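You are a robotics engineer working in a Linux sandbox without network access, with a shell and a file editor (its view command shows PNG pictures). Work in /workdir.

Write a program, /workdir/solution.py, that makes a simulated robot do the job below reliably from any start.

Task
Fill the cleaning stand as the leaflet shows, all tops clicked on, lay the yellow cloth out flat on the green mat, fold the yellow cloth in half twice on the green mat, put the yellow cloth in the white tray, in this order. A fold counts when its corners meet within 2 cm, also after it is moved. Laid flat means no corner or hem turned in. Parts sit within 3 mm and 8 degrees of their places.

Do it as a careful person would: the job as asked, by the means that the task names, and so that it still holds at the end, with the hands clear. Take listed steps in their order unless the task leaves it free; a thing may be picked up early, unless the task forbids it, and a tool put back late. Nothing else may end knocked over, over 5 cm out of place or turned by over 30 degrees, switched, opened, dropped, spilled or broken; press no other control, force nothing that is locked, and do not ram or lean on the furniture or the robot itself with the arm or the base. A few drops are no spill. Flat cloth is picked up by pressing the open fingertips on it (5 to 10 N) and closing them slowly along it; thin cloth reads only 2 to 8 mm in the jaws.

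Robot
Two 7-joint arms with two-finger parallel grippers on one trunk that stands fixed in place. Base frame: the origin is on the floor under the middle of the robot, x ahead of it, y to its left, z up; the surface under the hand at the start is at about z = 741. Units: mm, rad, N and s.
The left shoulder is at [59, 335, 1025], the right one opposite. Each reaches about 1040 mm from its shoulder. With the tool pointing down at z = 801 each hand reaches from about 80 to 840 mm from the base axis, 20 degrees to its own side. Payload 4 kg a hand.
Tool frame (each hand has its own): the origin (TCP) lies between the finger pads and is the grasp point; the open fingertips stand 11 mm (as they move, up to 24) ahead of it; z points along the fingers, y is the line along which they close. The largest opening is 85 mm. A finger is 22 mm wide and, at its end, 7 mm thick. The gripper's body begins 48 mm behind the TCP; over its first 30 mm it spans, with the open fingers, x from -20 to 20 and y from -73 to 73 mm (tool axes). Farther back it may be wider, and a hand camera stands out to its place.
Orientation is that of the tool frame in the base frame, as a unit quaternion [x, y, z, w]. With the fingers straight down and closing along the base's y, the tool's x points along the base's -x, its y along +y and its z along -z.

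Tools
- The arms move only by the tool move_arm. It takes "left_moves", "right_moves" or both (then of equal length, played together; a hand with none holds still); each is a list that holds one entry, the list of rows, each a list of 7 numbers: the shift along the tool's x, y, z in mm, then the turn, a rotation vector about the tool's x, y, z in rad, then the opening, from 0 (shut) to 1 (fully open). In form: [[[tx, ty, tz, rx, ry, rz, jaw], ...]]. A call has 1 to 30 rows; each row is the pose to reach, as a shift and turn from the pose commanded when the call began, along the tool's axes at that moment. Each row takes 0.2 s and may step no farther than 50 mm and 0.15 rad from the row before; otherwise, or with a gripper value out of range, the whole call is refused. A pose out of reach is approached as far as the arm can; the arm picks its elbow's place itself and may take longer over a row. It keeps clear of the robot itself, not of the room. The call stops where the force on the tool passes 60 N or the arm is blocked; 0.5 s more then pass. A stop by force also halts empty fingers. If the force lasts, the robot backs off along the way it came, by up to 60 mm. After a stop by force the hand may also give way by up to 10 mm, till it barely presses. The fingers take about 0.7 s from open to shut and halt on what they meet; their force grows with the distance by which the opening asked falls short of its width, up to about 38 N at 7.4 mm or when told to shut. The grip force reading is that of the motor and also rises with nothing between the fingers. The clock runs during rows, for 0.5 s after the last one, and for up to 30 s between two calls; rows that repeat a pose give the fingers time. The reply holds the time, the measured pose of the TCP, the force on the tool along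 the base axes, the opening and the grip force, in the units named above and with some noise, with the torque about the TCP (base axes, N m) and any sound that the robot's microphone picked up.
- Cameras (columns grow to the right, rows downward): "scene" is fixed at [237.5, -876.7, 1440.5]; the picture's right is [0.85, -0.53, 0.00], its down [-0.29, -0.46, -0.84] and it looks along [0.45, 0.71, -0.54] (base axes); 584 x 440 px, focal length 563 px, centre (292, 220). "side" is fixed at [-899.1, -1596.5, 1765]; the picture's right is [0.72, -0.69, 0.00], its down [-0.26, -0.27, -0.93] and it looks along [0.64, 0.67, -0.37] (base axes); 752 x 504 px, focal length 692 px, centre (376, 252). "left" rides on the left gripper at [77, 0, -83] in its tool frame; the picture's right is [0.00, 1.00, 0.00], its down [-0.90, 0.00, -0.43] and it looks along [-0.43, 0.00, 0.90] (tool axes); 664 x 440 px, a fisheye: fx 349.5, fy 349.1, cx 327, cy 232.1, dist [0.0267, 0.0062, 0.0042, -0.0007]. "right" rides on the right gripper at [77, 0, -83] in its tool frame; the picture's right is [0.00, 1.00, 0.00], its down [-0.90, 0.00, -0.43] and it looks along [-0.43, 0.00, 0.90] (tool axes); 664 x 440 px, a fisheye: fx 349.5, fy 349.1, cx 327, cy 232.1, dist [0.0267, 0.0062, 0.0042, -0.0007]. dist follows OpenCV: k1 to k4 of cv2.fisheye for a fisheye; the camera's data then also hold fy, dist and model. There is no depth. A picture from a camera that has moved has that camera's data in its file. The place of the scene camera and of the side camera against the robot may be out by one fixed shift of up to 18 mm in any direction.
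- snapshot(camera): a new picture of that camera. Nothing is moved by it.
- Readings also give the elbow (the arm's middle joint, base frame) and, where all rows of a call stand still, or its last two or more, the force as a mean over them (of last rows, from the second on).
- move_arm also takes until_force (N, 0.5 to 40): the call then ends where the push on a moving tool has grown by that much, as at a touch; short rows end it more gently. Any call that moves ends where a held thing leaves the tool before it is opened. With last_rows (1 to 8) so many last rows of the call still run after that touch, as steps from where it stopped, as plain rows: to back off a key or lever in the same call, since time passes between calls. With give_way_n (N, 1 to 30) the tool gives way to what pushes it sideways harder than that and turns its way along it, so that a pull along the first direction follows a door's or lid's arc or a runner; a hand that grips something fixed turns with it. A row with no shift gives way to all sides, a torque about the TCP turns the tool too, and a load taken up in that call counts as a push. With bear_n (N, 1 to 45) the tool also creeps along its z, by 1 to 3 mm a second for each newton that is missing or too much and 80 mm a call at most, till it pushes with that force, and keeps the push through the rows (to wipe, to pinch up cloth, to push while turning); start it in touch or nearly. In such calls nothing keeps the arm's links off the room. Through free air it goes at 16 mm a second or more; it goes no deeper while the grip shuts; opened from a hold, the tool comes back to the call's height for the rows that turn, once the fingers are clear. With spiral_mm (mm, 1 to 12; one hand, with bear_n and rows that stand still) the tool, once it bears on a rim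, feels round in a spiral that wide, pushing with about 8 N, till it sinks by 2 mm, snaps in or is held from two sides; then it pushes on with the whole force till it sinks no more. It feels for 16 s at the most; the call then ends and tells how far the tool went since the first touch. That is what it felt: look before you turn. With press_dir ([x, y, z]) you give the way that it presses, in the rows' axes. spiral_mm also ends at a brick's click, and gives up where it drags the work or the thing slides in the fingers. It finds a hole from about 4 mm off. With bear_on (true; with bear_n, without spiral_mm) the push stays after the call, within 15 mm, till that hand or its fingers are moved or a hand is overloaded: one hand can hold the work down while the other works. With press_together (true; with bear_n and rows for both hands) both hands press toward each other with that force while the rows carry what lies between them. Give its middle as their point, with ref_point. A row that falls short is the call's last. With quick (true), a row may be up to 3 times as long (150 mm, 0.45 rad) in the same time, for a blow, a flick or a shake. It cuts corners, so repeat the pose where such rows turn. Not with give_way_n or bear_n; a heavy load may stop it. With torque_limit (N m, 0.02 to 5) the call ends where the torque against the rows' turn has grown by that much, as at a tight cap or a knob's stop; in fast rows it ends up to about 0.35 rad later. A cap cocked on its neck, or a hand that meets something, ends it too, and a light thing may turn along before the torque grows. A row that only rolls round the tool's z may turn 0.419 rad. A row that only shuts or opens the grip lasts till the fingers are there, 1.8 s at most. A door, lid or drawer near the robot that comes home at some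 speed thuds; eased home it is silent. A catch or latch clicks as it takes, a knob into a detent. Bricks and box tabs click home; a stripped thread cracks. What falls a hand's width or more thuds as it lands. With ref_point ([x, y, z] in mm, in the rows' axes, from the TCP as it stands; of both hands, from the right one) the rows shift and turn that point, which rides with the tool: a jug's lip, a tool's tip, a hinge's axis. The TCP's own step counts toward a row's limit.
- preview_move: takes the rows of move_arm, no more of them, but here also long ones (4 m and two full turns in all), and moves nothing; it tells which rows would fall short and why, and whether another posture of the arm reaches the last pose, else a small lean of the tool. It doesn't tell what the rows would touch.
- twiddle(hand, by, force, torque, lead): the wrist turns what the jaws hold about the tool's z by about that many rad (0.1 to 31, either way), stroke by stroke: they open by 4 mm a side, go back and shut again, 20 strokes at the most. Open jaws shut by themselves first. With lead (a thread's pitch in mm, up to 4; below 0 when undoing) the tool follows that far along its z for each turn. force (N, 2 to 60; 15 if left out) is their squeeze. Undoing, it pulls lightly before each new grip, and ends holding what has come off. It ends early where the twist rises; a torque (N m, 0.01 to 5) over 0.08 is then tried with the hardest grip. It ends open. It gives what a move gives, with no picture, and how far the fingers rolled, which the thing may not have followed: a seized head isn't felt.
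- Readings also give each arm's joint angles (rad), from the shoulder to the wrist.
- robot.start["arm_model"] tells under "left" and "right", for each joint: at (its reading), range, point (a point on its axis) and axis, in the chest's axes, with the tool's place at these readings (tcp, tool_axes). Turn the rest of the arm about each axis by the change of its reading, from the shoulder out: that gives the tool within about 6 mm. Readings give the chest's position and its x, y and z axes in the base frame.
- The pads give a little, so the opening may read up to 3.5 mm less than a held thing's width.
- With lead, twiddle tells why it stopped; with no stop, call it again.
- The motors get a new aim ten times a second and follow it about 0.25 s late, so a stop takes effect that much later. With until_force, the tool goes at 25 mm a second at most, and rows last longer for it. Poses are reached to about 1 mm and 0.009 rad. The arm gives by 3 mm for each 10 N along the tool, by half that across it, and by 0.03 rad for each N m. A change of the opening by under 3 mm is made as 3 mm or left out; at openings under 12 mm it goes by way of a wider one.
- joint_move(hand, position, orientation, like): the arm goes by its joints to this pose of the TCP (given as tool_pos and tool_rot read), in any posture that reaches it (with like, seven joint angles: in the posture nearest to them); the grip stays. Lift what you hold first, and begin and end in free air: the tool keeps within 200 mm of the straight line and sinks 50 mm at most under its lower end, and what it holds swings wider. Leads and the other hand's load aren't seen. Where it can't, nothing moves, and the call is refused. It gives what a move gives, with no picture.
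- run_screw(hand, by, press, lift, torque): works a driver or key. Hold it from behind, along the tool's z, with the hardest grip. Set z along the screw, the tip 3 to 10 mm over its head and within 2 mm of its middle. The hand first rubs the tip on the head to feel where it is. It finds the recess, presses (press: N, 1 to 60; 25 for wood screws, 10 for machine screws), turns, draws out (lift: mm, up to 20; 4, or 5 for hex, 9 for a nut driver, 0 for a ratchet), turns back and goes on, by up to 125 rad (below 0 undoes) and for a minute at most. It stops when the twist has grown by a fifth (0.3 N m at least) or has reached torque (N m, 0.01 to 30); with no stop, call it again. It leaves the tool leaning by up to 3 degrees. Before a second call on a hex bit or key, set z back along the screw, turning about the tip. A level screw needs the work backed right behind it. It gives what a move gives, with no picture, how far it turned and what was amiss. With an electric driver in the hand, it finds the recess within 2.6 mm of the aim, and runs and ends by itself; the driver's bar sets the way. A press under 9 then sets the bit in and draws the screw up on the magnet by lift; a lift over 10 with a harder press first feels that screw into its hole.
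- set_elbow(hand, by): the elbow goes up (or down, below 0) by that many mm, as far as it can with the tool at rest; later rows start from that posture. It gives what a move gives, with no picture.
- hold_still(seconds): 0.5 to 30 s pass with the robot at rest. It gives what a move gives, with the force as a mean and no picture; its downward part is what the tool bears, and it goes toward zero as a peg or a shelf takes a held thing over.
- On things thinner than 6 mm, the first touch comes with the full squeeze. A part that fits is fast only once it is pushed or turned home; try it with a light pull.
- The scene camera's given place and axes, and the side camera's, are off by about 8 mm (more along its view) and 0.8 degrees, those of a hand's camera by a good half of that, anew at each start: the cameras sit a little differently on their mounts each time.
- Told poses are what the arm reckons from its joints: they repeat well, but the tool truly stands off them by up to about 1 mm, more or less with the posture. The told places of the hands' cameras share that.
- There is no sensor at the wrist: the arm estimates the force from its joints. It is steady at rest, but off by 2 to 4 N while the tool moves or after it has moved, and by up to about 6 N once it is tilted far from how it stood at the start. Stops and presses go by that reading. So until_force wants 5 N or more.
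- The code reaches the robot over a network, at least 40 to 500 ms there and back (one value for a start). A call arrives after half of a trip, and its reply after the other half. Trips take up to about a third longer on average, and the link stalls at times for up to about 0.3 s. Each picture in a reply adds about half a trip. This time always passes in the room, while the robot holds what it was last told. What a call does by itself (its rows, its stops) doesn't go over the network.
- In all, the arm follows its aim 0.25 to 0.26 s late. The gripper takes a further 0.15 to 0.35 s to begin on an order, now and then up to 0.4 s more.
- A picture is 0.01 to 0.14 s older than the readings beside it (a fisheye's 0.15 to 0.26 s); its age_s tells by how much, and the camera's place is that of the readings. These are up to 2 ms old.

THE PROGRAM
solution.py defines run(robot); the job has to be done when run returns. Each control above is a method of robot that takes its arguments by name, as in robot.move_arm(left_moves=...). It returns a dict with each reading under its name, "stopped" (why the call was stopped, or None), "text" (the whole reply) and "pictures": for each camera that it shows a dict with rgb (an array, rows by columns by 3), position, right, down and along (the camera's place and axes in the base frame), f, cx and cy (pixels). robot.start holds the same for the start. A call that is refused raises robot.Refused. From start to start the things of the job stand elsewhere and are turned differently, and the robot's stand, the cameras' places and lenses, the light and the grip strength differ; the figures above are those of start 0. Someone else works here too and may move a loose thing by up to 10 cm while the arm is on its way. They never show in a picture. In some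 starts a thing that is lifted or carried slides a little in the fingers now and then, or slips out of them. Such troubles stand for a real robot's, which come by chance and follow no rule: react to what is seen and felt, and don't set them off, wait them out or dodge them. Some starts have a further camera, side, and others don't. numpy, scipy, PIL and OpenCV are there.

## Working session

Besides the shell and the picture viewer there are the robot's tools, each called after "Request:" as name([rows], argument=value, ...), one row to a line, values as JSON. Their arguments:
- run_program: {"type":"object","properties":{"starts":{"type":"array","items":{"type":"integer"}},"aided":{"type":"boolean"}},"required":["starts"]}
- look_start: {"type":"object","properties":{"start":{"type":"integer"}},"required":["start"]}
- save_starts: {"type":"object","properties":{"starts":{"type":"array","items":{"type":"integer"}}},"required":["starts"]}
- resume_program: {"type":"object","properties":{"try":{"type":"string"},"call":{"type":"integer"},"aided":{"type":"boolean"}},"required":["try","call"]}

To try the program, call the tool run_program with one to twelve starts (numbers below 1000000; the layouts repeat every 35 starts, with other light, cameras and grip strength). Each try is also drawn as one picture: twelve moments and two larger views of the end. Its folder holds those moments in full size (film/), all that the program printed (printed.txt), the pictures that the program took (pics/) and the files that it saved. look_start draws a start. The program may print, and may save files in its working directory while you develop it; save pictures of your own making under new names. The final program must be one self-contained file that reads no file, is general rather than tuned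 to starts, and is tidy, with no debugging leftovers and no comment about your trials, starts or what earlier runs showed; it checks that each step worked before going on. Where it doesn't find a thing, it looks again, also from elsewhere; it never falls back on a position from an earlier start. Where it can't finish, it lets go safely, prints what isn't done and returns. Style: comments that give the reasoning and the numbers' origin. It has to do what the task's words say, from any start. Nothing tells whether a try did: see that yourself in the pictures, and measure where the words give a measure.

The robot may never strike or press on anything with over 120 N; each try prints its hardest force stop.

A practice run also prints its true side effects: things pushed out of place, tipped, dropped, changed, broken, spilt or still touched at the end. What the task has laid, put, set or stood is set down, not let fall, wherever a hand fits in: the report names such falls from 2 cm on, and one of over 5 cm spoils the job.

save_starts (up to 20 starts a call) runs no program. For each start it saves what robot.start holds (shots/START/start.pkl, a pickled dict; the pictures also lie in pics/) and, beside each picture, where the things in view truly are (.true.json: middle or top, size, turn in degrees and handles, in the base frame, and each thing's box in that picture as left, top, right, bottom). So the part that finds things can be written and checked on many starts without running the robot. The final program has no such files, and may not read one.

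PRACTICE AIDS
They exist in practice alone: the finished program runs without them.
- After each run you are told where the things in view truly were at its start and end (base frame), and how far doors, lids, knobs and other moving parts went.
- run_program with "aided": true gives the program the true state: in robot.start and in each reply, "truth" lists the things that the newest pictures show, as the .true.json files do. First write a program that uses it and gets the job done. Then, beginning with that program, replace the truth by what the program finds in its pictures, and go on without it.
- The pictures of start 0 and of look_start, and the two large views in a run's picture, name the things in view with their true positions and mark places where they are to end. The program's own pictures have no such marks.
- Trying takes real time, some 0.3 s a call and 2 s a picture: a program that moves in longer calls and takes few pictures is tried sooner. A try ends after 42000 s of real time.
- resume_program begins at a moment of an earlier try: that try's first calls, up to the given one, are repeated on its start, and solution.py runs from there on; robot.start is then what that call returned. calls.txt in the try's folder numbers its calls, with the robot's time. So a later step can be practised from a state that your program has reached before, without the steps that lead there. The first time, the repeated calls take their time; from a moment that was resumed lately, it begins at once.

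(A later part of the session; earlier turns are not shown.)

```bash
cd /workdir; cat dev/src/75_clothhands.py
```

```text
# ---------------------------------------------------------------- handling cloth

SIDES = {"left": 1, "right": -1}
AHEAD, LEFT = heading(0), heading(np.pi / 2)
SIDEWAYS = 1.35  # the pitch of a hand that reaches for hanging cloth
LAYER = 0.9  # the cloth's thickness under a fingertip
THINNEST = 0.5  # empty jaws read less
PINCH = 50.0  # the fingers gather this much cloth; less gives no fold that they can hold


def park(rig, hand):
    rig.jaws[hand] = FULL_OPENING
    rig.swing_to(hand, [300, 300, 1030] if hand == "left" else [400, -450, 1030], tool_rot(0))


class ClothHands:
    """Pinches, carries and lays cloth. Places are those of the shut fingertips, and
    they and all yaws are in the mat's axes."""

    def __init__(self, rig, mat):
        self.rig, self.mat = rig, mat
        self.holding = set()
        self.tray = None  # its middle and yaw

    def pose(self, tips, rot):
        """The tool's pose with the fingertips' lowest edge at the height of `tips`."""
        return self.mat.to_base(tips) - tip_ahead(0) * rot[:, 2] + UP * (10 * abs(rot[2, 0]) + 7 * abs(rot[2, 1])), rot

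    def tips(self, hand):
        pos, rot = self.rig.pose(hand)
        return (pos - self.pose(np.zeros(3), rot)[0]) @ self.mat.rot

    def yaw(self, hand):
        return yaw_and_lean(self.rig.rot(hand))[0] - self.mat.yaw

    def reaching(self, hand, tips, rot):
        """That pose, with the fingers tipped away from the shoulder as far as the reach demands."""
        arm = self.rig.arms[hand]
        axis = np.cross(heading(arm.outward(self.mat.to_base(tips))), UP)
        for lean in np.arange(0, 1.2, 0.02):
            pose = self.pose(tips, turn(axis * lean) @ rot)
            if arm.spare_reach(*pose) > 10 + min(tips[2] / 10, 20):
                break
        return pose

    def pinch_pose(self, hand, middle, yaws, rim_gap=40):
        """A pose with both fingertips on the cloth, at the first of these yaws that will do.
        For more reach the hand may only tip about the line along which it closes."""
        if abs(square_radius(middle, *self.tray) - TRAY / 2) < rim_gap:
            raise Trouble("the tray's rim is in the way")
        for tip, yaw in itertools.product((0, -0.1, 0.1, -0.2, 0.2, -0.3, 0.3, -0.45, 0.45), yaws):
            pos, rot = self.pose(middle, pitched(self.mat.yaw + yaw, tip))
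            if all(self.rig.can_work_at(hand, pos + height * UP, rot) for height in (0, 70)):
                return pos, rot
        raise Trouble("the cloth is out of reach")

    def see(self, place, whole=True):
        """Look down on the cloth; it is looked for all along the bench if it is not at `place`."""
        elsewhere = [(-30, -60, 0), (-60, -370, 0), (-60, 200, 0), (120, -250, 0)]
        for attempt in range(8):
            target = self.mat.to_base(place)
            pitch = np.interp(target[0], [760, 1000], [0.25, 0.8])  # far places can only be seen aslant
            view = self.rig.look_at("right", target, 410 + 8 * attempt, pitched(self.mat.yaw, pitch), 0.23)
            try:
                patch = Patch(view, self.mat)
            except Trouble:
                place = elsewhere[attempt % 4]
                continue
            print('patch', patch.whole, '%.2f' % (patch.area / CLOTH ** 2), 'box', np.round(patch.box()[2:]), patch.side_lengths().round(), np.array([c.flaw for c in patch.four_corners()]).round(1)); CLOTH_(self.mat, snap=False) #DEV
            if patch.whole or not whole:
                return patch
            place = patch.middle
        raise Trouble("the yellow cloth is not in view")

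    def approach(self, patch, poses, seen_within, opening=PINCH):
        """Bring open hands over their poses, and see that the cloth has not been moved meanwhile."""
        rig = self.rig
        for hand, (pos, rot) in poses.items():
            rig.jaws[hand] = opening
            rig.swing_to(hand, pos + 170 * UP + 40 * rot[:, 0], rot)
        rig.travel({hand: [(pos + 70 * UP, rot)] for hand, (pos, rot) in poses.items()})
        if seen_within and not all(patch.still_there(rig.look(hand), at_height(self.tips(hand), 0), seen_within)
                                   for hand in poses):
            raise Trouble("the cloth is no longer where it was")

    def touch(self, hand, pos, rot):
        self.rig.go(hand, pos + 30 * UP, rot)
        self.rig.feel(hand, pos - 24 * UP, rot, stride=5)
        print('felt', hand, self.tips(hand), 'pitch %.2f' % rot[2, 0]) #DEV

    def gather(self, poses):
        """Press the open fingertips on the cloth and close them slowly along it.
        Of layers that lie flat on each other, this takes the top one alone."""
        rig = self.rig
        for hand, pose in poses.items():
            self.touch(hand, *pose)
        rig.fingers(poses, [PINCH, PINCH, *np.linspace(PINCH, 0, 15), 0, 0, 0], bear_n=7)
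        print('pinched', *[(hand, rig.opening(hand), self.tips(hand)[2].round(1)) for hand in poses]); [rig.look(hand) for hand in poses] #DEV
        self.holding |= set(poses)
        self.check_hold()

    def pinch(self, patch, poses, seen_within=190):
        self.approach(patch, poses, seen_within)
        self.gather(poses)

    def pinch_corner(self, patch, corner, inward):
        """A pinch that takes all four layers of the folded cloth: one finger pins them down
        inside the corner, and the other, lower by their thickness, sweeps in along the mat."""
        rig, opening, way = self.rig, PINCH + 12, self.mat.rot @ inward
        pos, rot = self.pinch_pose("right", corner + (PINCH - opening / 2) * inward, [bearing(inward) - np.pi / 2], 32)

        def rolled(jaw):
            """The tool's axes at that opening, and the way from the pinning fingertip to the TCP."""
            axes = turn(np.cross(way, UP) * 4 * LAYER / max(jaw + 7, 26)) @ rot  # a fingertip is 7 mm thick
            return axes, -axes @ [0, np.copysign(jaw / 2, way @ axes[:, 1]), tip_ahead(opening)]

        axes, arm = rolled(opening)
        pose = pos + tip_ahead(opening) * (rot - axes)[:, 2], axes
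        self.approach(patch, {"right": pose}, 150, opening)
        self.touch("right", *pose)
        pin, jaws = rig.pos("right") - arm, (opening, opening, *np.linspace(opening, 0, 18), 0, 0, 0)
        rig.send({"right": [(*rig.row_to("right", pin + rolled(jaw)[1], rolled(jaw)[0]), jaw) for jaw in jaws]}, bear_n=9)
        print('edge pinched', self.rig.opening('right'), self.tips('right'), corner + PINCH * inward); self.rig.look('right'); CLOTH_(self.mat, snap=False) #DEV
        self.holding.add("right")
        self.check_hold()

    def shut_on(self, hand):
        """Close the fingers without pressing on anything; tells whether they caught cloth."""
        jaw = self.rig.jaws[hand]
        self.rig.fingers([hand], [*np.linspace(jaw, 0, 8), 0, 0, 0])
        print('shut', hand, self.tips(hand), self.rig.opening(hand)); self.rig.look(hand) #DEV
        if self.rig.opening(hand) > THINNEST:
            self.holding.add(hand)
        else:
            self.rig.fingers([hand], [jaw])
        return hand in self.holding

    def take_lowest_corner(self, hand, holder):
        """Take what hangs lowest from the other hand: that can only be a corner. The hand
        comes from the side with its camera underneath, which looks level at a pitch of 1.1."""
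        rig, side, top, widths = self.rig, SIDES[hand], self.tips(holder), {}
        outward, yaw = side * self.mat.rot @ LEFT, self.mat.yaw + side * np.pi / 2
        rig.jaws[hand] = FULL_OPENING
        rig.swing_to(hand, self.mat.to_base(at_height(top, 265)) + 190 * outward, pitched(yaw, -1.1))
        # The corner has to hang edge on, or the fingers would only push it away.
        for spin in side * np.array([-1.6, -0.9, -0.2, 0.5]):
            self.carry({holder: [(top, spin, 0)] * 3})
            widths[spin] = np.ptp(hanging_tip([rig.look(hand)], self.mat, top, depth=0)[:, 0])
            if widths[spin] < 42:
                break
        self.carry({holder: [(top, min(widths, key=widths.get), 0)]})
        height, views = hanging_tip([rig.look(hand)], self.mat, top, depth=0)[:, 2].min(), []
        for x, y in ((-110, 150), (90, 150), (0, 130)):
            rig.go(hand, self.mat.to_base(at_height(top, height + 50) + x * AHEAD) + y * outward, within=10)
            views.append(rig.look(hand))
        tip = hanging_tip(views, self.mat, top)
        grip = at_height(tip.mean(axis=0), max(tip[:, 2].min() + 26, 105))  # the camera stays off the bench
        print('lowest', hand, np.round(list(widths.values())), height, grip); CLOTH_(self.mat, 'hanging', False) #DEV
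        rot = pitched(yaw, -SIDEWAYS)
        pos = self.mat.to_base(grip) - 5 * rot[:, 2]
        rig.jaws[hand] = 70
        rig.travel({hand: [(pos + 90 * outward, rot), (pos, rot)]}, stride=15)
        if not self.shut_on(hand):
            rig.go(hand, pos + 140 * outward, within=10)
        return hand in self.holding

    def hand_over(self, hand):
        """The other hand hangs the cloth up, this one takes its lowest corner, and the two come level."""
        holder, side = min(set(HANDS) - {hand}), SIDES[hand]
        if hand in self.holding:
            self.release([hand])
        self.carry({holder: [(at_height(self.mat.to_local([530, -15 - 115 * side, 0]), 480), -side * np.pi / 2, 0)]})
        if not any(self.take_lowest_corner(hand, holder) for _ in range(3)):
            raise Trouble("the fingers miss the hanging corner")
        middle, half, _ = self.grips()
        angles = np.linspace(0.3, np.pi / 2, 5)
        spokes = [(half - 8) * (side * np.sin(angle) * LEFT - np.cos(angle) * UP) for angle in angles]
        least_pitch = 0.7 * (half < 100)  # upright, the hands can't come closer than 170 mm
        print('chord', 2 * half) #DEV
        self.carry({hand: [(middle + spoke, side * np.pi / 2, -max(SIDEWAYS * np.cos(angle), least_pitch))
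                           for spoke, angle in zip(spokes, angles)],
                    holder: [(middle - spoke, yaw, 0)
                             for spoke, yaw in zip(spokes, np.linspace(self.yaw(holder), -side * np.pi / 2, 5))]})

    def check_hold(self):
        if any(self.rig.opening(hand) < THINNEST for hand in self.holding):
            raise Trouble("the cloth is not in the fingers")

    def carry(self, paths, stride=30):
        """Move the hands together, each through its list of (tips, yaw, pitch)."""
        self.rig.travel({hand: [self.reaching(hand, tips, pitched(self.mat.yaw + yaw, pitch)) for tips, yaw, pitch in path]
                         for hand, path in paths.items()}, within=8, stride=stride)
        self.check_hold()

    def grips(self):
        """The middle between the hands that hold, half their distance, and the yaw that they face."""
        left, right = (self.tips(hand if hand in self.holding else min(self.holding)) for hand in HANDS)
        return (left + right) / 2, norm(left - right) / 2, bearing(across(right - left))

    def carry_abreast(self, path, half, stride=30):
        """Both hands, 2 * half apart, take their middle through a list of (place, yaw)."""
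        turns = {hand: np.copysign(np.pi / 2, wrap(self.yaw(hand) - self.grips()[2])) for hand in HANDS}
        self.carry({hand: [(place + side * half * across(heading(yaw)), yaw + turns[hand], 0) for place, yaw in path]
                    for hand, side in SIDES.items()}, stride)

    def widen(self, half):
        """Draw the hands apart till they are 2 * half apart, or the cloth is taut."""
        _, apart, yaw = self.grips()

        def routes(run):
            return {hand: [(self.rig.pos(hand) + side * run * across(heading(self.mat.yaw + yaw)), self.rig.rot(hand))]
                    for hand, side in SIDES.items()}

        if half > apart + 3 and self.rig.play(routes(half - apart), stride=3, until_force=7):
            self.rig.travel(routes(-6), within=8)
        print('widen', half, apart, self.grips()[1]) #DEV
        self.check_hold()

    def release(self, hands, opening=45):
        self.holding -= set(hands)
        self.rig.fingers(hands, [15, opening, opening])
        self.lift(hands)

    def lift(self, hands):
        """Draw the fingers back along themselves, then rise clear of all that stands on the bench."""
        routes = {}
        for hand in hands:
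            pos, rot = self.rig.pose(hand)
            pos = pos - 45 * rot[:, 2]
            routes[hand] = [(self.rig.arms[hand].within_reach(own, rot), rot)
                            for own in (pos, at_height(pos, max(pos[2], self.mat.centre[2] + 195)))]
        if self.rig.play(routes, stride=30):  # the robot also stops where cloth parts from open fingers
            self.rig.travel({hand: own[-1:] for hand, own in routes.items()}, within=60, stride=30)

    def slide(self, ways, moves, **options):
        """Move hands from where they are, each along its way, through (run, rise, opening)."""
        self.holding = set()
        self.rig.send({hand: [((run * self.mat.rot @ way + rise * UP) @ self.rig.rot(hand), np.zeros(3), jaw)
                              for run, rise, jaw in moves] for hand, way in ways.items()}, **options)
        print('slid', *[(self.tips(h).round(), self.rig.force(h)) for h in ways], self.rig.state['stopped']) #DEV
        self.lift(ways)

    def let_go(self):
        """After a mishap: set the cloth down if it still hangs from a hand, and get both hands clear."""
        rig = self.rig
        keepers = [hand for hand in HANDS if rig.jaws[hand] == 0 and rig.opening(hand) > THINNEST
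                   and (self.tips(hand)[2] > 130 or self.tips(hand)[0] < BENCH_FRONT + 40)][-1:]
        self.holding = set()
        for hand in sorted(HANDS, key=keepers.count):
            with contextlib.suppress(Trouble):
                if hand in keepers:
                    spot = np.array([-60, 60 * SIDES[hand] - 60, 0])
                    self.carry({hand: [(at_height(spot, z), SIDES[hand], 0) for z in (max(self.tips(hand)[2], 200), 50)]})
            with contextlib.suppress(Trouble):
                self.release([hand])
            if keepers:
                park(rig, hand)
        for hand in sorted(HANDS, key=lambda hand: rig.pos(hand)[0]):
            park(rig, hand)


def laying_path(end, way, hang, drag):
    """Places through which cloth that hangs that far down is laid out behind the hands.
    The start is shallow, so that the hem is dragged out by `drag` mm rather than tucked under."""
    start = at_height(end - way * (hang - end[2] + drag), hang + 15)
    return [start + 40 * UP, start, start + way * (drag + 50) - 60 * UP, end]
```

```bash
cd /workdir; cat dev/src/70_clothsight.py dev/src/90_main.py dev/src/00_head.py
```

```text
# ---------------------------------------------------------------- seeing the cloth

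CLOTH = 297.0  # its side when it lies relaxed; it can be pushed together by some per cent
TRAY, TRAY_RIM = 212.0, 23.0  # the side of the tray's rim, and its height over the mat


def yellowness(view):
    """From -1 to 1, and 0 half way across the cloth's edge."""
    red, green_part, blue = cv2.split(cv2.GaussianBlur(view.colour, (0, 0), 0.7))
    return np.clip(4 * ((np.minimum(red, green_part) - blue) / (green_part + 0.03) - 0.31), -1, 1)


def across(direction):
    return np.cross(UP, direction)


def square_radius(points, middle, yaw):
    """Half the side of the least square with that middle and yaw that holds the points."""
    return np.abs(((points - middle) @ turn(yaw * UP))[..., :2]).max()


def line_through(points):
    """The best straight line: a point, its direction from first to last, and the worst miss."""
    middle = points.mean(axis=0)
    direction = np.linalg.svd(points - middle, full_matrices=False)[2][0]
    direction *= np.sign(direction @ (points[-1] - points[0]))
    return middle, direction, np.abs((points - middle) @ across(direction)).max()


def hanging_tip(views, mat, top, depth=130):
    """The lowest 30 mm of the cloth that hangs from `top`, as those points (mat's axes) within
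    `depth` of it along y that every view shows yellow, or all but one in which a finger hides them."""
    points = at_height(top, 0) + np.mgrid[-130:131:3, -depth:depth + 1:3, 50:int(top[2]) - 70:2].reshape(3, -1).T
    hidden = np.zeros(len(points))
    for view in views:
        pixels = np.rint(view.project(mat.to_base(points))).astype(int)
        inside = view.inside(pixels)
        columns, rows = pixels[inside].T
        fingers = view.own_fingers()
        yellow = ndimage.binary_dilation(yellowness(view) > -0.25, iterations=2)  # edge on, the tip is very thin
        cloth = np.any([fingers, *blobs(yellow | fingers, 2000)], axis=0)
        hidden = hidden[inside] + fingers[rows, columns]
        keep = cloth[rows, columns] & (hidden < len(views) / 2)
        points, hidden = points[inside][keep], hidden[keep]
    if len(points) < 30:
        raise Trouble("the cloth does not hang from the hand")
    lowest = points[np.argmin(points[:, 2] + 10 * hidden)]
    return points[(np.abs(points - lowest) <= [40, 40, 30]).all(axis=1)]


def search_tray(views, mat):
    """The middle of the tray and the yaw of its sides (mat's axes), from its rim: a thin bright square."""
    pitch = 1.5
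    x, y = np.meshgrid(np.arange(-100, 520, pitch), np.arange(-600, -30, pitch))
    grid = np.dstack([x, y, np.full_like(x, TRAY_RIM)])
    ridges = [cv2.morphologyEx(np.log(view.value + 0.05), cv2.MORPH_TOPHAT, disc(3)) for view in views]
    ridge = seen_from_above(views, [np.minimum(own / 0.08, 1) for own in ridges],
                            [view.own_fingers() for view in views], mat.to_base(grid))
    best = (0.0, None, None)
    for yaw in np.arange(-np.pi / 4, np.pi / 4, 0.02):
        corners = 110 + ring(TRAY / np.sqrt(2) / pitch, 4) @ turn(UP * (yaw + np.pi / 4)).T
        square = cv2.polylines(np.zeros((221, 221), np.float32), [np.rint(corners[:, :2]).astype(np.int32)], True, 1.0)
        match = cv2.filter2D(ridge, -1, square / square.sum(), borderType=cv2.BORDER_CONSTANT)
        if match.max() > best[0]:
            best = (match.max(), at_height(grid.reshape(-1, 3)[np.argmax(match)], 0), yaw)
    print('tray', best, mat.to_base(best[1]), np.degrees(best[2] + mat.yaw)) #DEV
    if best[0] < 0.4:
        raise Trouble("the white tray is not in view")
    return best[1:]


class Corner:
    """Where two stretches of an outline meet; both run away from there in steps of 1 mm."""

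    def __init__(self, stretches):
        (a, first, bend_a), (b, second, bend_b) = (line_through(own[8:48]) for own in stretches)
        self.edges, self.inward = (first, second), unit(first + second)
        self.angle = wrap(bearing(second) - bearing(first))
        self.point = a + first * ((b - a) @ across(second)) / min(first @ across(second), -0.3)
        self.tip = stretches[0][0]
        # Below 1 for a corner of the cloth that lies open: square, sharp, and with straight edges.
        self.flaw = max(abs(self.angle - np.pi / 2) / 0.3, norm(self.point - self.tip) / 6, bend_a / 3, bend_b / 3)


class Patch:
    """The cloth as one view from above shows it, in the mat's axes."""

    def __init__(self, view, mat):
        x, y = np.meshgrid(np.arange(BENCH_FRONT - 60, 460), np.arange(-680, BENCH_LEFT))
        self.view, self.mat, self.grid = view, mat, np.dstack([x, y, np.zeros_like(x)])
        yellow, known = self.yellow_in(view)
        if not (found := blobs(yellow, 4000)):
            raise Trouble("the yellow cloth is not in view")
        self.mask = ndimage.binary_fill_holes(found[0])
        self.whole = known[ndimage.binary_dilation(self.mask, iterations=3)].all()
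        self.points = self.grid[self.mask]
        self.area, self.middle = len(self.points), self.points.mean(axis=0)
        # The outline runs anticlockwise in even steps of 1 mm.
        rim = ndimage.gaussian_filter1d(outline(self.mask)[::-1], 1.0, axis=0, mode="wrap") + self.grid[0, 0, :2]
        walked = np.cumsum(np.linalg.norm(rim - np.roll(rim, 1, axis=0), axis=1))
        steps = np.arange(walked[-1])
        self.outline = np.column_stack([*(np.interp(steps, walked, axis) for axis in rim.T), 0 * steps])
        self.corners = sorted(map(self.corner_at, self.bends()), key=lambda corner: corner.flaw)

    def yellow_in(self, view):
        """Which points of the grid are yellow in that view, and which it shows at all.
        The sheen on a ridge is pale, so thin slits are closed."""
        pixels = view.project(self.mat.to_base(self.grid + 1.5 * UP))
        known = view.inside(pixels) & (sample(view.own_fingers().astype(np.float32), pixels) < 0.5)
        yellow = known & (sample(yellowness(view), pixels) > 0)
        return cv2.morphologyEx(yellow.astype(np.uint8), cv2.MORPH_CLOSE, disc(4)) > 0, known

    def still_there(self, view, point, radius):
        """Whether a close view shows the outline round that point where it was, within some 10 mm."""
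        yellow, known = self.yellow_in(view)
        known &= np.linalg.norm(self.grid - point, axis=2) < radius
        rim = self.mask & ~ndimage.binary_erosion(self.mask)
        print('still', np.sum(known & (yellow != self.mask)) / max(np.sum(known & rim), 1), np.sum(known & rim)) #DEV
        return np.sum(known & (yellow != self.mask)) <= 10 * np.sum(known & rim)

    def bends(self):
        """The steps at which the outline turns left sharply."""
        ahead, behind = np.roll(self.outline, -12, axis=0) - self.outline, self.outline - np.roll(self.outline, 12, axis=0)
        turning = np.arctan2(np.cross(behind, ahead)[:, 2], np.sum(behind * ahead, axis=1))
        return np.flatnonzero((turning > 0.6) & (turning == ndimage.maximum_filter1d(turning, 31, mode="wrap")))

    def corner_at(self, step):
        reach = np.arange(min(int(CLOTH), len(self.outline) // 2))
        return Corner([self.outline[(step + way * reach) % len(self.outline)] for way in (1, -1)])

    def farthest(self, direction):
        """The corner, good or bad, that lies farthest that way."""
        return max(self.corners or [self.corner_at(np.argmax(self.outline @ direction))],
                   key=lambda corner: corner.tip @ direction)

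    def inward(self, point, radius=45):
        return unit(self.points[np.linalg.norm(self.points - point, axis=1) < radius].mean(axis=0) - point)

    def next_corner(self, held):
        """Of the corners on the robot's side, the outermost as seen from the held one at the left.
        No cloth lies beyond the line between the two, where it would stay draped over it."""
        far = [corner for corner in self.corners if norm(corner.tip - at_height(held, 0)) > 130]
        return min(far or [self.farthest(-LEFT)], key=lambda corner: bearing(across(corner.tip - held)))

    def true_edges(self):
        """Pairs of open corners with a whole side between them; seen from outside, the left one first."""
        pairs = itertools.permutations([corner for corner in self.corners if corner.flaw < 1], 2)
        return [(left.point, right.point) for left, right in pairs
                if 0.88 * CLOTH < norm(side := right.point - left.point) < 1.05 * CLOTH
                and min(left.edges[0] @ side, -right.edges[1] @ side) > 0.95 * norm(side)]

    def shadows(self):
        """Where narrow shadows lie; smooth cloth has none."""
        light = sample(np.log(self.view.value + 0.05), self.view.project(self.mat.to_base(self.grid)))
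        return cv2.morphologyEx(cv2.GaussianBlur(light, (0, 0), 1.5), cv2.MORPH_BLACKHAT, disc(7)) > 0.08

    def creases(self):
        """The area of those shadows, well inside the outline."""
        return np.sum(self.shadows() & (ndimage.distance_transform_edt(self.mask) > 20))

    def inner(self, depth):
        """The points that lie that far inside the outline."""
        return self.grid[ndimage.distance_transform_edt(self.mask) > depth]

    def smoothest(self):
        """The middle and radius of the largest circle of smooth cloth."""
        room = ndimage.distance_transform_edt(self.mask & ~self.shadows())[self.mask]
        return self.points[np.argmax(room)], room.max()

    def is_flat(self):
        """Four true corners and the full size: no corner or hem is turned in."""
        return (max(corner.flaw for corner in self.four_corners()) < 1
                and self.side_lengths().min() > 0.96 * CLOTH and self.area > 0.95 * CLOTH ** 2)

    def is_rectangle(self, length, width, less=10, more=14):
        """Whether it fills a rectangle of about that size. Edges that miss each other by
        20 mm in a fold add 10 mm to the length, and the fold's bulge adds about 4 more."""
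        _, _, *size = self.box()
        excess = np.array(size) - [length, width]
        print('rectangle?', excess, self.area / np.prod(size), self.creases()) #DEV
        return -less < excess.min() and excess.max() < more and self.area > 0.88 * np.prod(size)

    def box(self):
        """The least rectangle round the cloth: its middle, the direction of the axis that
        points most nearly at the robot, and its length that way and across."""
        (x, y), _, degrees = cv2.minAreaRect(self.outline[:, :2].astype(np.float32))
        way = -heading(wrap(4 * np.radians(degrees)) / 4)
        return np.array([x, y, 0.0]), way, np.ptp(self.outline @ way), np.ptp(self.outline @ across(way))

    def four_corners(self):
        """Of a roughly rectangular cloth, anticlockwise from the near left one."""
        way = self.box()[1]
        return [self.farthest(heading(bearing(way) + (k - 0.5) * np.pi / 2)) for k in range(4)]

    def side_lengths(self):
        """The near, right, far and left side."""
        points = np.array([corner.point for corner in self.four_corners()])
        return np.linalg.norm(np.roll(points, -1, axis=0) - points, axis=1)


# ---------------------------------------------------------------- the whole job

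def find_mat(rig):
    """Find the mat, and calibrate both hand cameras on it from several sides."""
    bench_z = 741.0  # as given; the fit finds the true height
    park(rig, "right")
    mat = rough_mat([rig.look_at("left", np.array([600, 0, bench_z]), 420, pitched(-0.6, 0.3))], bench_z)
    views = []
    for hand, side in (("left", 1), ("right", -1)):
        for distance, yaw, lean in ((370, -2.2, 0.2), (290, -1.2, 0.35), (390, 0, 0.1), (250, 0, 0.4), (330, 1.2, 0.1)):
            target = mat.centre + [-40, 50 * side, 0]
            out = rig.arms[hand].outward(target)
            views.append(rig.look_at(hand, target, distance, tool_rot(out + side * yaw, lean * heading(out))))
            mat = rough_mat(views, bench_z) if len(views) > 2 else mat
        park(rig, hand)
    mat, rig.mounts = calibrate(views, mat)
    rig.wall_y = min(mat.to_base([x, WALL, 0])[1] for x in (-450, -150))
    # The left hand does the fine work: close views of one edge pin its camera down at that range.
    edge = mat.to_base([-mat.half, 0, 0])
    for yaw in (2.0, 0.0, -2.0):
        rig.swing_to("left", edge + 170 * UP, tool_rot(rig.arms["left"].outward(edge) + yaw))
        rig.go("left", edge + 65 * UP)
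        views.append(rig.look("left"))
        rig.go("left", edge + 170 * UP, within=10)
    mat, rig.mounts = calibrate(views, mat)
    print('mat', mat.centre, np.degrees(mat.yaw), mat.half * 2, *[m * [1, 1, 1, 57, 57, 57, 100] for m in rig.mounts.values()], np.median(abs(calibrate.fit.fun))); SAVE(mat, rig.mounts) #DEV
    return mat



def run(robot):
    rig = Rig(robot)
    to_do = ["fill the cleaning stand", "spread, fold and put away the yellow cloth"]
    try:
        mat = find_mat(rig)
        Fitter(rig, Bench(mat)).fill()
        to_do.pop(0)
        print('STAND DONE') #DEV
        Folder(rig, mat).finish()
        print("Done.")
    except Trouble as trouble:
        print(f"Not done: {'; '.join(to_do)}. Reason: {trouble}.")
    for hand in HANDS:
        with contextlib.suppress(Trouble):
            park(rig, hand)
"""Fill the cleaning stand, then spread, fold and put away the yellow cloth."""
import contextlib
import itertools

import cv2
import numpy as np
from scipy import ndimage
from scipy.optimize import least_squares
from scipy.spatial.transform import Rotation

HANDS = ("left", "right")
UP = np.array([0.0, 0.0, 1.0])
FULL_OPENING = 85.0


class Trouble(Exception):
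    """A step did not go as planned; whoever catches this looks again and retries."""


# ---------------------------------------------------------------- geometry

def norm(v):
    return float(np.linalg.norm(v))


def unit(v):
    v = np.asarray(v, float)
    return v / np.maximum(np.linalg.norm(v, axis=-1, keepdims=True), 1e-9)


def wrap(angle):
    return (angle + np.pi) % (2 * np.pi) - np.pi


def heading(angle):
    return np.array([np.cos(angle), np.sin(angle), 0.0])


def bearing(v):
    return float(np.arctan2(v[1], v[0]))


def at_height(p, z):
    return np.array([p[0], p[1], z], float)


def turn(rotvec):
    return cv2.Rodrigues(np.asarray(rotvec, float))[0]


def rotvec_of(rot):
    return Rotation.from_matrix(rot).as_rotvec()


def swing(a, b):
    """Rotation vector of the shortest turn that takes unit vector a to b."""
    axis = np.cross(a, b)
    return unit(axis) * np.arctan2(norm(axis), np.dot(a, b))


def tool_rot(yaw, lean=(0.0, 0.0, 0.0)):
    """Fingers down with the camera's side toward `yaw`, then tipped so that the
    fingers point toward the level vector `lean` by its length in rad."""
    x = heading(yaw)
    return turn(np.cross(lean, UP)) @ np.column_stack([x, np.cross(x, UP), -UP])


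def pitched(yaw, pitch):
    """The tool tipped about the line along which it closes; above 0 the camera rises."""
    return tool_rot(yaw, pitch * heading(yaw))


def yaw_and_lean(rot):
    """The inverse of tool_rot."""
    tip = swing(-UP, rot[:, 2])
    return bearing(turn(-tip) @ rot[:, 0]), np.cross(UP, tip)
```

```bash
cd /workdir; cat dev/src/20_arm.py dev/src/05_gripper.py dev/src/10_cam.py
```

```text
# ---------------------------------------------------------------- arms

class Arm:
    """Kinematics of one arm, from robot.start["arm_model"]."""

    def __init__(self, start, hand):
        model = start["arm_model"][hand]
        origin, axes = np.array(start["chest position"]), np.array(start["chest axes"])
        self.zero = np.array(model["at"])
        self.limits = np.array(model["range"])
        self.points = origin + np.array(model["point"]) @ axes
        self.axes = unit(np.array(model["axis"]) @ axes)
        self.tcp = origin + np.array(model["tcp"]) @ axes
        self.tool = Rotation.from_matrix((np.array(model["tool_axes"]) @ axes).T).as_matrix()
        self.shoulder, elbow, wrist = self.points[[1, 3, 5]]
        self.span = norm(elbow - self.shoulder) + norm(wrist - elbow)
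        self.hand_length = norm(self.tcp - wrist)

    def forward(self, joints):
        """TCP, tool axes, and a point on and the direction of every joint's axis."""
        rot, shift, points, axes = np.eye(3), np.zeros(3), [], []
        for point, axis, angle in zip(self.points, self.axes, joints - self.zero):
            points.append(rot @ point + shift)
            axes.append(rot @ axis)
            step = turn(axis * angle)
            shift, rot = shift + rot @ (point - step @ point), rot @ step
        return rot @ self.tcp + shift, rot @ self.tool, np.array(points), np.array(axes)

    def follow(self, joints, pos, rot, elbow_y=None, rounds=3):
        """Joint angles at a nearby pose, by least joint motion as the robot picks them;
        with elbow_y, the one posture that has the elbow at that y."""
        for _ in range(rounds):
            tcp, tool, points, axes = self.forward(joints)
            jacobian = np.vstack([np.cross(axes, tcp - points).T / 1000, axes.T])
            error = np.r_[(pos - tcp) / 1000, cv2.Rodrigues(rot @ tool.T)[0].ravel()]
            if elbow_y is not None:
                sway = np.cross(axes, points[3] - points)[:, 1] * (np.arange(7) < 3) / 1000
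                jacobian = np.vstack([jacobian, sway])
                error = np.r_[error, np.clip(elbow_y - points[3, 1], -20, 20) / 1000]
            damped = jacobian @ jacobian.T + 1e-5 * np.eye(len(error))
            step = jacobian.T @ np.linalg.solve(damped, error)
            joints = joints + step * min(1.0, 0.5 / max(np.abs(step).max(), 1e-9))
        return joints

    def posture(self, pos, rot, elbow_y):
        """Joint angles for any pose, elbow up: followed from a plain posture with the fingers down."""
        joints = np.array([0.0, 0.6, 0.0, 1.3, 0.0, 1.24, 0.0])
        plain = self.forward(joints)[:2]
        for share in np.linspace(0, 1, 20):
            joints = self.follow(joints, *self.between(plain, (pos, rot), share), elbow_y)
        return joints

    def give(self, joints, force):
        """How far a force on the TCP bends the arm. These joint stiffnesses (N mm per rad)
        match the stated 3 mm for 10 N, and show that it bends outward as well as up."""
        tcp, _, points, axes = self.forward(joints)
        levers = np.cross(axes, tcp - points)
        return levers.T @ (levers @ force / np.repeat([1.8e6, 5e5], [4, 3]))

    def wrist(self, pos, rot):
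        return pos - self.hand_length * rot[:, 2]

    def spare_reach(self, pos, rot):
        """How much farther from the shoulder the wrist could be."""
        return self.span - norm(self.wrist(pos, rot) - self.shoulder)

    def within_reach(self, pos, rot):
        """The position, drawn in toward the shoulder at the same height if it is too far."""
        pos = np.array(pos, float)
        for _ in range(4):
            pos += heading(self.outward(self.wrist(pos, rot))) * min(self.spare_reach(pos, rot) - 20, 0)
        return pos

    def outward(self, pos):
        return bearing(pos - self.shoulder)

    def between(self, start, end, share):
        """The pose that share of the way from one pose to another. The wrist's stop lies
        where the camera faces the shoulder, so a large turn goes round the other way."""
        numbers = []
        for pos, rot in (start, end):
            yaw, lean = yaw_and_lean(rot)
            numbers.append(np.r_[pos, self.outward(pos) + wrap(yaw - self.outward(pos)), lean])
        change = numbers[1] - numbers[0]
        if abs(wrap(change[3])) < 0.6:
            change[3] = wrap(change[3])
        mixed = numbers[0] + share * change
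        return mixed[:3], tool_rot(mixed[3], mixed[4:])


class Rig:
    """The robot, moved by poses in the base frame."""

    def __init__(self, robot):
        self.robot = robot
        self.state = robot.start
        self.arms = {hand: Arm(robot.start, hand) for hand in HANDS}
        self.jaws = {hand: FULL_OPENING for hand in HANDS}
        self.mounts = {hand: np.zeros(7) for hand in HANDS}
        self.clicks = 0
        self.wall_y = 400.0  # beside the left elbow; on the safe side until the mat is found

    def pos(self, hand):
        return np.array(self.state[hand + "_tool_pos"], float)

    def rot(self, hand):
        return Rotation.from_quat(self.state[hand + "_tool_rot"]).as_matrix()

    def pose(self, hand):
        return self.pos(hand), self.rot(hand)

    def joints(self, hand):
        return np.array(self.state[hand + "_joint angles"], float)

    def opening(self, hand):
        return self.state[hand + "_opening"]

    def force(self, hand):
        return np.array(self.state[hand + "_contact_force"], float)

    def look(self, hand):
        picture = self.robot.snapshot(camera=hand)["pictures"][hand]
        return View(picture, hand, self.pose(hand), self.opening(hand), self.mounts[hand])

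    def steps(self, routes, stride):
        """Cut routes (hand: list of poses, played together) into rows of at most
        `stride` mm and 0.13 rad, which leaves room under the limit of 0.15 rad."""
        rows = {hand: [] for hand in routes}
        here = {hand: self.pose(hand) for hand in routes}
        for leg in zip(*routes.values()):
            count = 1
            for hand, goal in zip(routes, leg):
                probe = [self.arms[hand].between(here[hand], goal, s)[1] for s in np.linspace(0, 1, 5)]
                angle = 4 * max(norm(rotvec_of(a.T @ b)) for a, b in zip(probe, probe[1:]))
                count = max(count, int(np.ceil(max(norm(goal[0] - here[hand][0]) / stride, angle / 0.13))))
            for hand, goal in zip(routes, leg):
                rows[hand] += [self.arms[hand].between(here[hand], goal, (k + 1) / count) for k in range(count)]
                here[hand] = goal
        return rows

    def row_to(self, hand, pos, rot):
        """The shift and turn, in the tool's axes, from where the hand is to that pose."""
        return (pos - self.pos(hand)) @ self.rot(hand), rotvec_of(self.rot(hand).T @ rot)

    def send(self, rows, **options):
        """One move_arm call; rows are (shift, turn, opening in mm) in the tool's axes."""
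        moves = {hand + "_moves": [[[*map(float, shift), *map(float, spin), float(np.clip(jaw / FULL_OPENING, 0, 1))]
                                    for shift, spin, jaw in own]] for hand, own in rows.items()}
        try:
            self.state = self.robot.move_arm(**moves, **options)
        except self.robot.Refused as refusal:
            raise Trouble(f"a move was refused: {refusal}") from None
        for hand, own in rows.items():
            self.jaws[hand] = own[-1][2]
        self.clicks += any(word in str(self.state.get("heard")) for word in ("snap", "click"))
        return self.state["stopped"]

    def play(self, routes, stride=45.0, jaw=None, **options):
        """Run routes; returns why the robot stopped early, or None. Two resting rows end
        them, because pictures lag the readings and the arm takes that long to settle."""
        poses = {hand: own + own[-1:] * 2 for hand, own in self.steps(routes, stride).items()}
        if not self.spares_wall(poses.get("left", [])):
            raise Trouble("the left elbow would come too near the wall")
        while any(poses.values()):
            rows = {hand: [(*self.row_to(hand, *pose), self.jaws[hand] if jaw is None else jaw) for pose in own[:30]]
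                    for hand, own in poses.items()}
            # A rotation vector flips over at half a turn, so a call ends before that.
            count = min(next((k for k, row in enumerate(own) if norm(row[1]) > 2.9), len(own))
                        for own in rows.values())
            stopped = self.send({hand: own[:max(count, 1)] for hand, own in rows.items()}, **options)
            if stopped:
                return stopped
            poses = {hand: own[max(count, 1):] for hand, own in poses.items()}
        return None

    def travel(self, routes, within=3.0, **options):
        """Run routes through free air, and make sure that the hands arrive."""
        for _ in range(3):
            if stopped := self.play(routes, **options):
                raise Trouble(stopped)
            routes = {hand: own[-1:] for hand, own in routes.items()}
            miss = max(norm(self.pos(hand) - own[0][0]) for hand, own in routes.items())
            if miss < within:
                return
        if miss > max(within, 3):
            raise Trouble(f"a hand stays {miss:.0f} mm short of its aim")

    def go(self, hand, pos, rot=None, **options):
        self.travel({hand: [(np.asarray(pos, float), self.rot(hand) if rot is None else rot)]}, **options)

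    def feel(self, hand, pos, rot=None, force=6.0, stride=4.0):
        """Move slowly until the push has grown by `force`; tells whether it did."""
        goal = (np.asarray(pos, float), self.rot(hand) if rot is None else rot)
        return bool(self.play({hand: [goal]}, stride, until_force=force))

    def fingers(self, hands, openings, **options):
        """Stand still and step the fingers through openings (mm), one a row."""
        still = np.zeros(3)
        return self.send({hand: [(still, still, jaw) for jaw in openings] for hand in hands}, **options)

    def press(self, hand, force, floor):
        """Push down harder and harder, till there is a click, that force is reached or the
        TCP has sunk to the height `floor`; then ease off. The arm is a spring, so the aim
        goes on against the way that it bends or has strayed, which keeps the push straight."""
        clicks, start, jaw = self.clicks, self.pos(hand), self.jaws[hand]
        sunk = still = np.zeros(3)
        for _ in range(14):
            missing = force - self.force(hand)[2]
            if self.clicks > clicks or missing < 2 or self.pos(hand)[2] < floor:
                break
            bend = self.arms[hand].give(self.joints(hand), min(2 * missing, 16) * UP)
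            step = -(bend + at_height(self.pos(hand) - start, 0)) @ self.rot(hand)
            stopped = self.send({hand: [(step * share, still, jaw) for share in (0.5, 1, 1, 1)]})
            sunk = still if stopped else sunk + step  # a stop takes the aim back by itself
            print('press', self.pos(hand) - UP * floor, self.force(hand), self.state.get('heard'), self.opening(hand), (stopped or '')[:70]) #DEV
            if stopped:
                break
        self.send({hand: [(-sunk * share, still, jaw) for share in (0.25, 0.5, 0.75, 1, 1)]})

    def sound_posture(self, hand, pos, rot):
        """Joint angles with the elbow between shoulder and wrist, and well off the wall."""
        arm = self.arms[hand]
        midway = (arm.shoulder[1] + arm.wrist(pos, rot)[1]) / 2
        return arm.posture(pos, rot, np.clip(self.wall_y - 250, midway - 130, midway - 20))

    def can_work_at(self, hand, pos, rot):
        """Whether a pose is in reach, off the joints' stops, and with the wrist not so
        straight that small moves would swing the arm about."""
        arm = self.arms[hand]
        if arm.spare_reach(pos, rot) < 10 or abs(wrap(yaw_and_lean(rot)[0] - arm.outward(pos))) > 2.6:
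            return False
        joints = self.sound_posture(hand, pos, rot)
        inside = (joints > arm.limits[:, 0] + 0.2) & (joints < arm.limits[:, 1] - [0.2, 0.2, 0.2, 0.15, 0.5, 0.08, 0.2])
        return inside.all() and joints[5] > 0.35 and norm(arm.forward(joints)[0] - pos) < 2

    def swing_to(self, hand, pos, rot, halvings=2):
        """Go by the joints, high in the air, into a sound posture; rows let the elbow drift.
        Where the robot finds no way, it goes in shorter stages."""
        like = self.sound_posture(hand, self.arms[hand].within_reach(pos, rot), rot)
        pos, rot = self.arms[hand].forward(like)[:2]
        try:
            self.state = self.robot.joint_move(hand=hand, position=pos.tolist(), like=like.tolist(),
                                               orientation=Rotation.from_matrix(rot).as_quat().tolist())
        except self.robot.Refused:
            if halvings == 0:
                return self.go(hand, pos, rot, within=10)
            self.swing_to(hand, *self.arms[hand].between(self.pose(hand), (pos, rot), 0.5), halvings - 1)
            return self.swing_to(hand, pos, rot, halvings - 1)
        if self.state["stopped"]:
            raise Trouble(self.state["stopped"])
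        self.fingers([hand], [self.jaws[hand]])  # time to settle

    def look_at(self, hand, target, distance, rot, slant=0.2):
        """A picture with the target that far away, in the part clear of the fingers;
        a slant of 0.48 would put it in the middle."""
        self.jaws[hand] = FULL_OPENING
        self.swing_to(hand, target - rot @ (distance * unit([-slant, 0, 1]) + HAND_CAMERA), rot)
        return self.look(hand)

    def spares_wall(self, poses, margin=0.0):
        """Whether the left elbow would stay off the wall through these rows."""
        arm, joints = self.arms["left"], self.joints("left")
        limit = max(self.wall_y - 95 - margin, arm.forward(joints)[2][3, 1] + 5)  # the elbow's shell is 65 mm thick
        for pos, rot in poses:
            joints = arm.follow(joints, pos, rot)
            if arm.forward(joints)[2][3, 1] > limit:
                return False
        return True


# ---------------------------------------------------------------- the gripper's shape

HAND_CAMERA = np.array([77.0, 0.0, -83.0])


def tip_ahead(opening):
    """How far the fingertips stand ahead of the TCP. The fingers swing on 57 mm links,
    which gives the stated 24 mm when nearly shut and 11 mm when wide open."""
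    return 24 - 57.15 + np.sqrt(57.15 ** 2 - (opening / 2 - 5.8) ** 2)


def finger_boxes(opening):
    """Boxes (lowest and highest corner, tool axes) round both pads, knuckles and links."""
    half, tip = opening / 2, tip_ahead(opening)
    one = np.array([[[-11, half, tip - 40], [11, half + 12, tip]],
                    [[-14, half, tip - 62], [14, half + 31, tip - 37]],
                    [[-20, 10, -100], [20, 62 + 0.3 * half, tip - 55]]])
    return np.vstack([one, np.sort(one * [1, -1, 1], axis=1)])


# The rest of the hand, measured with the other hand's camera: its body and wrist, the box
# on its back, the camera, and the module above the camera.
HAND_BOXES = np.array([[[-40, -40, -200], [40, 40, -95]], [[-48, -48, -330], [48, 48, -200]],
                       [[-55, -22, -120], [-30, 22, -84]], [[20, -17, -114], [98, 17, -82]],
                       [[30, -48, -168], [80, 48, -140]], [[-20, -35, -100], [20, 35, -48]]], float)


def box_corners(boxes):
    return np.array([list(itertools.product(*box.T)) for box in boxes])


def gap_to_boxes(points, boxes):
    """The least distance from any of the points to any of the boxes; below 0 inside."""
    beyond = np.maximum(boxes[:, 0] - points[:, None], points[:, None] - boxes[:, 1])
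    gaps = np.linalg.norm(np.maximum(beyond, 0), axis=2) + np.minimum(beyond.max(axis=2), 0)
    return float(gaps.min(initial=np.inf))

# ---------------------------------------------------------------- pictures

class View:
    """A hand camera's picture and the fisheye projection that goes with it."""

    def __init__(self, picture, hand, tool_pose, opening, mount):
        self.hand, self.opening = hand, opening
        self.tool_pos, self.tool_rot = tool_pose
        self.rgb = np.ascontiguousarray(picture["rgb"], np.uint8)
        self.told_focal = np.array([picture["f"], picture.get("fy", picture["f"])], float)
        self.centre = np.array([picture["cx"], picture["cy"]], float)
        self.told_pos = np.array(picture["position"], float)
        self.told_rot = np.column_stack([picture[k] for k in ("right", "down", "along")])
        # Radius in the picture (in focal lengths) against the angle off the axis.
        self.angles = np.linspace(0.0, 1.55, 400)
        if picture.get("model") == "fisheye":
            self.radii = self.angles * np.polyval([*picture["dist"][::-1], 1.0], self.angles ** 2)
        else:
            self.radii = np.tan(self.angles)
        self.remount(mount)
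        # Bench and walls are grey, so the near-grey pixels give brightness and colour cast.
        raw = self.rgb.astype(np.float32)
        few = raw[::4, ::4].reshape(-1, 3)
        grey = few[(few.min(1) > 0.78 * few.max(1)) & (few.max(1) > 60)]
        self.colour = raw / (np.median(grey, axis=0) if len(grey) > 300 else np.float32(150))
        hsv = cv2.cvtColor(cv2.GaussianBlur(self.colour, (0, 0), 0.7), cv2.COLOR_RGB2HSV)
        self.hue, self.saturation, self.value = cv2.split(hsv)
        self.paint_maps = {}

    def hued(self, low, high, saturation, value=0.2):
        """Pixels with a hue from low to high (degrees, may pass 360)."""
        return (((self.hue - low) % 360 < high - low) & (self.saturation > saturation)
                & (self.value > value))

    def remount(self, mount):
        """Correct the told data: shift and turn in camera axes, then focal length."""
        self.pos = self.told_pos + self.told_rot @ mount[:3]
        self.rot = self.told_rot @ turn(mount[3:6])
        self.focal = self.told_focal * (1 + mount[6])

    def project_tool(self, points):
        return self.project(self.tool_pos + np.asarray(points, float) @ self.tool_rot.T)

    def project(self, points):
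        local = (np.asarray(points, float) - self.pos) @ self.rot
        off_axis = np.maximum(np.hypot(local[..., 0], local[..., 1]), 1e-9)
        radius = np.interp(np.arctan2(off_axis, local[..., 2]), self.angles, self.radii)
        return local[..., :2] * (radius / off_axis)[..., None] * self.focal + self.centre

    def rays(self, pixels):
        flat = (np.asarray(pixels, float) - self.centre) / self.focal
        angle = np.interp(np.linalg.norm(flat, axis=-1), self.radii, self.angles)[..., None]
        return np.concatenate([unit(flat) * np.sin(angle), np.cos(angle)], -1) @ self.rot.T

    def on_plane(self, pixels, z):
        rays = self.rays(pixels)
        return self.pos + rays * ((z - self.pos[2]) / np.minimum(rays[..., 2:], -1e-3))

    def inside(self, pixels, margin=0):
        rows, columns = self.rgb.shape[:2]
        u, v = pixels[..., 0], pixels[..., 1]
        return (u >= margin) & (v >= margin) & (u <= columns - 1 - margin) & (v <= rows - 1 - margin)

    def covered_by(self, clouds, margin=2):
        """The pixels that the convex hulls of these point clouds hide."""
        mask = np.zeros(self.rgb.shape[:2], np.uint8)
        for cloud in clouds:
            cv2.fillConvexPoly(mask, cv2.convexHull(np.rint(self.project(cloud)).astype(np.int32)), 1)
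        return cv2.dilate(mask, disc(margin)) > 0

    def own_fingers(self):
        return self.covered_by(self.tool_pos + box_corners(finger_boxes(self.opening)) @ self.tool_rot.T)


def disc(radius):
    return cv2.getStructuringElement(cv2.MORPH_ELLIPSE, (2 * radius + 1, 2 * radius + 1))


def sample(image, pixels):
    """Bilinear values of an image at an array of (column, row) places."""
    pixels = np.asarray(pixels, np.float32)
    grid = pixels if pixels.ndim == 3 else pixels.reshape(1, -1, 2)
    values = cv2.remap(image, grid, None, cv2.INTER_LINEAR, borderMode=cv2.BORDER_REPLICATE)
    return values.reshape(pixels.shape[:-1] + image.shape[2:])


def blobs(mask, least=1):
    """Masks of the connected regions of at least that many pixels, largest first."""
    count, labels, stats, _ = cv2.connectedComponentsWithStats(mask.astype(np.uint8))
    order = sorted(range(1, count), key=lambda k: -stats[k, cv2.CC_STAT_AREA])
    return [labels == k for k in order if stats[k, cv2.CC_STAT_AREA] >= least]


def outline(mask):
    contours = cv2.findContours(mask.astype(np.uint8), cv2.RETR_EXTERNAL, cv2.CHAIN_APPROX_NONE)[0]
    return max(contours, key=cv2.contourArea)[:, 0].astype(float)


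def peak_offsets(strength, offsets):
    """Place and height of each row's highest value, refined by a parabola."""
    best = np.argmax(strength[:, 1:-1], axis=1) + 1
    before, top, after = (strength[np.arange(len(best)), best + k] for k in (-1, 0, 1))
    fine = np.clip(0.5 * (before - after) / np.minimum(before - 2 * top + after, -1e-9), -1, 1)
    return offsets[best] + fine * (offsets[1] - offsets[0]), top
```

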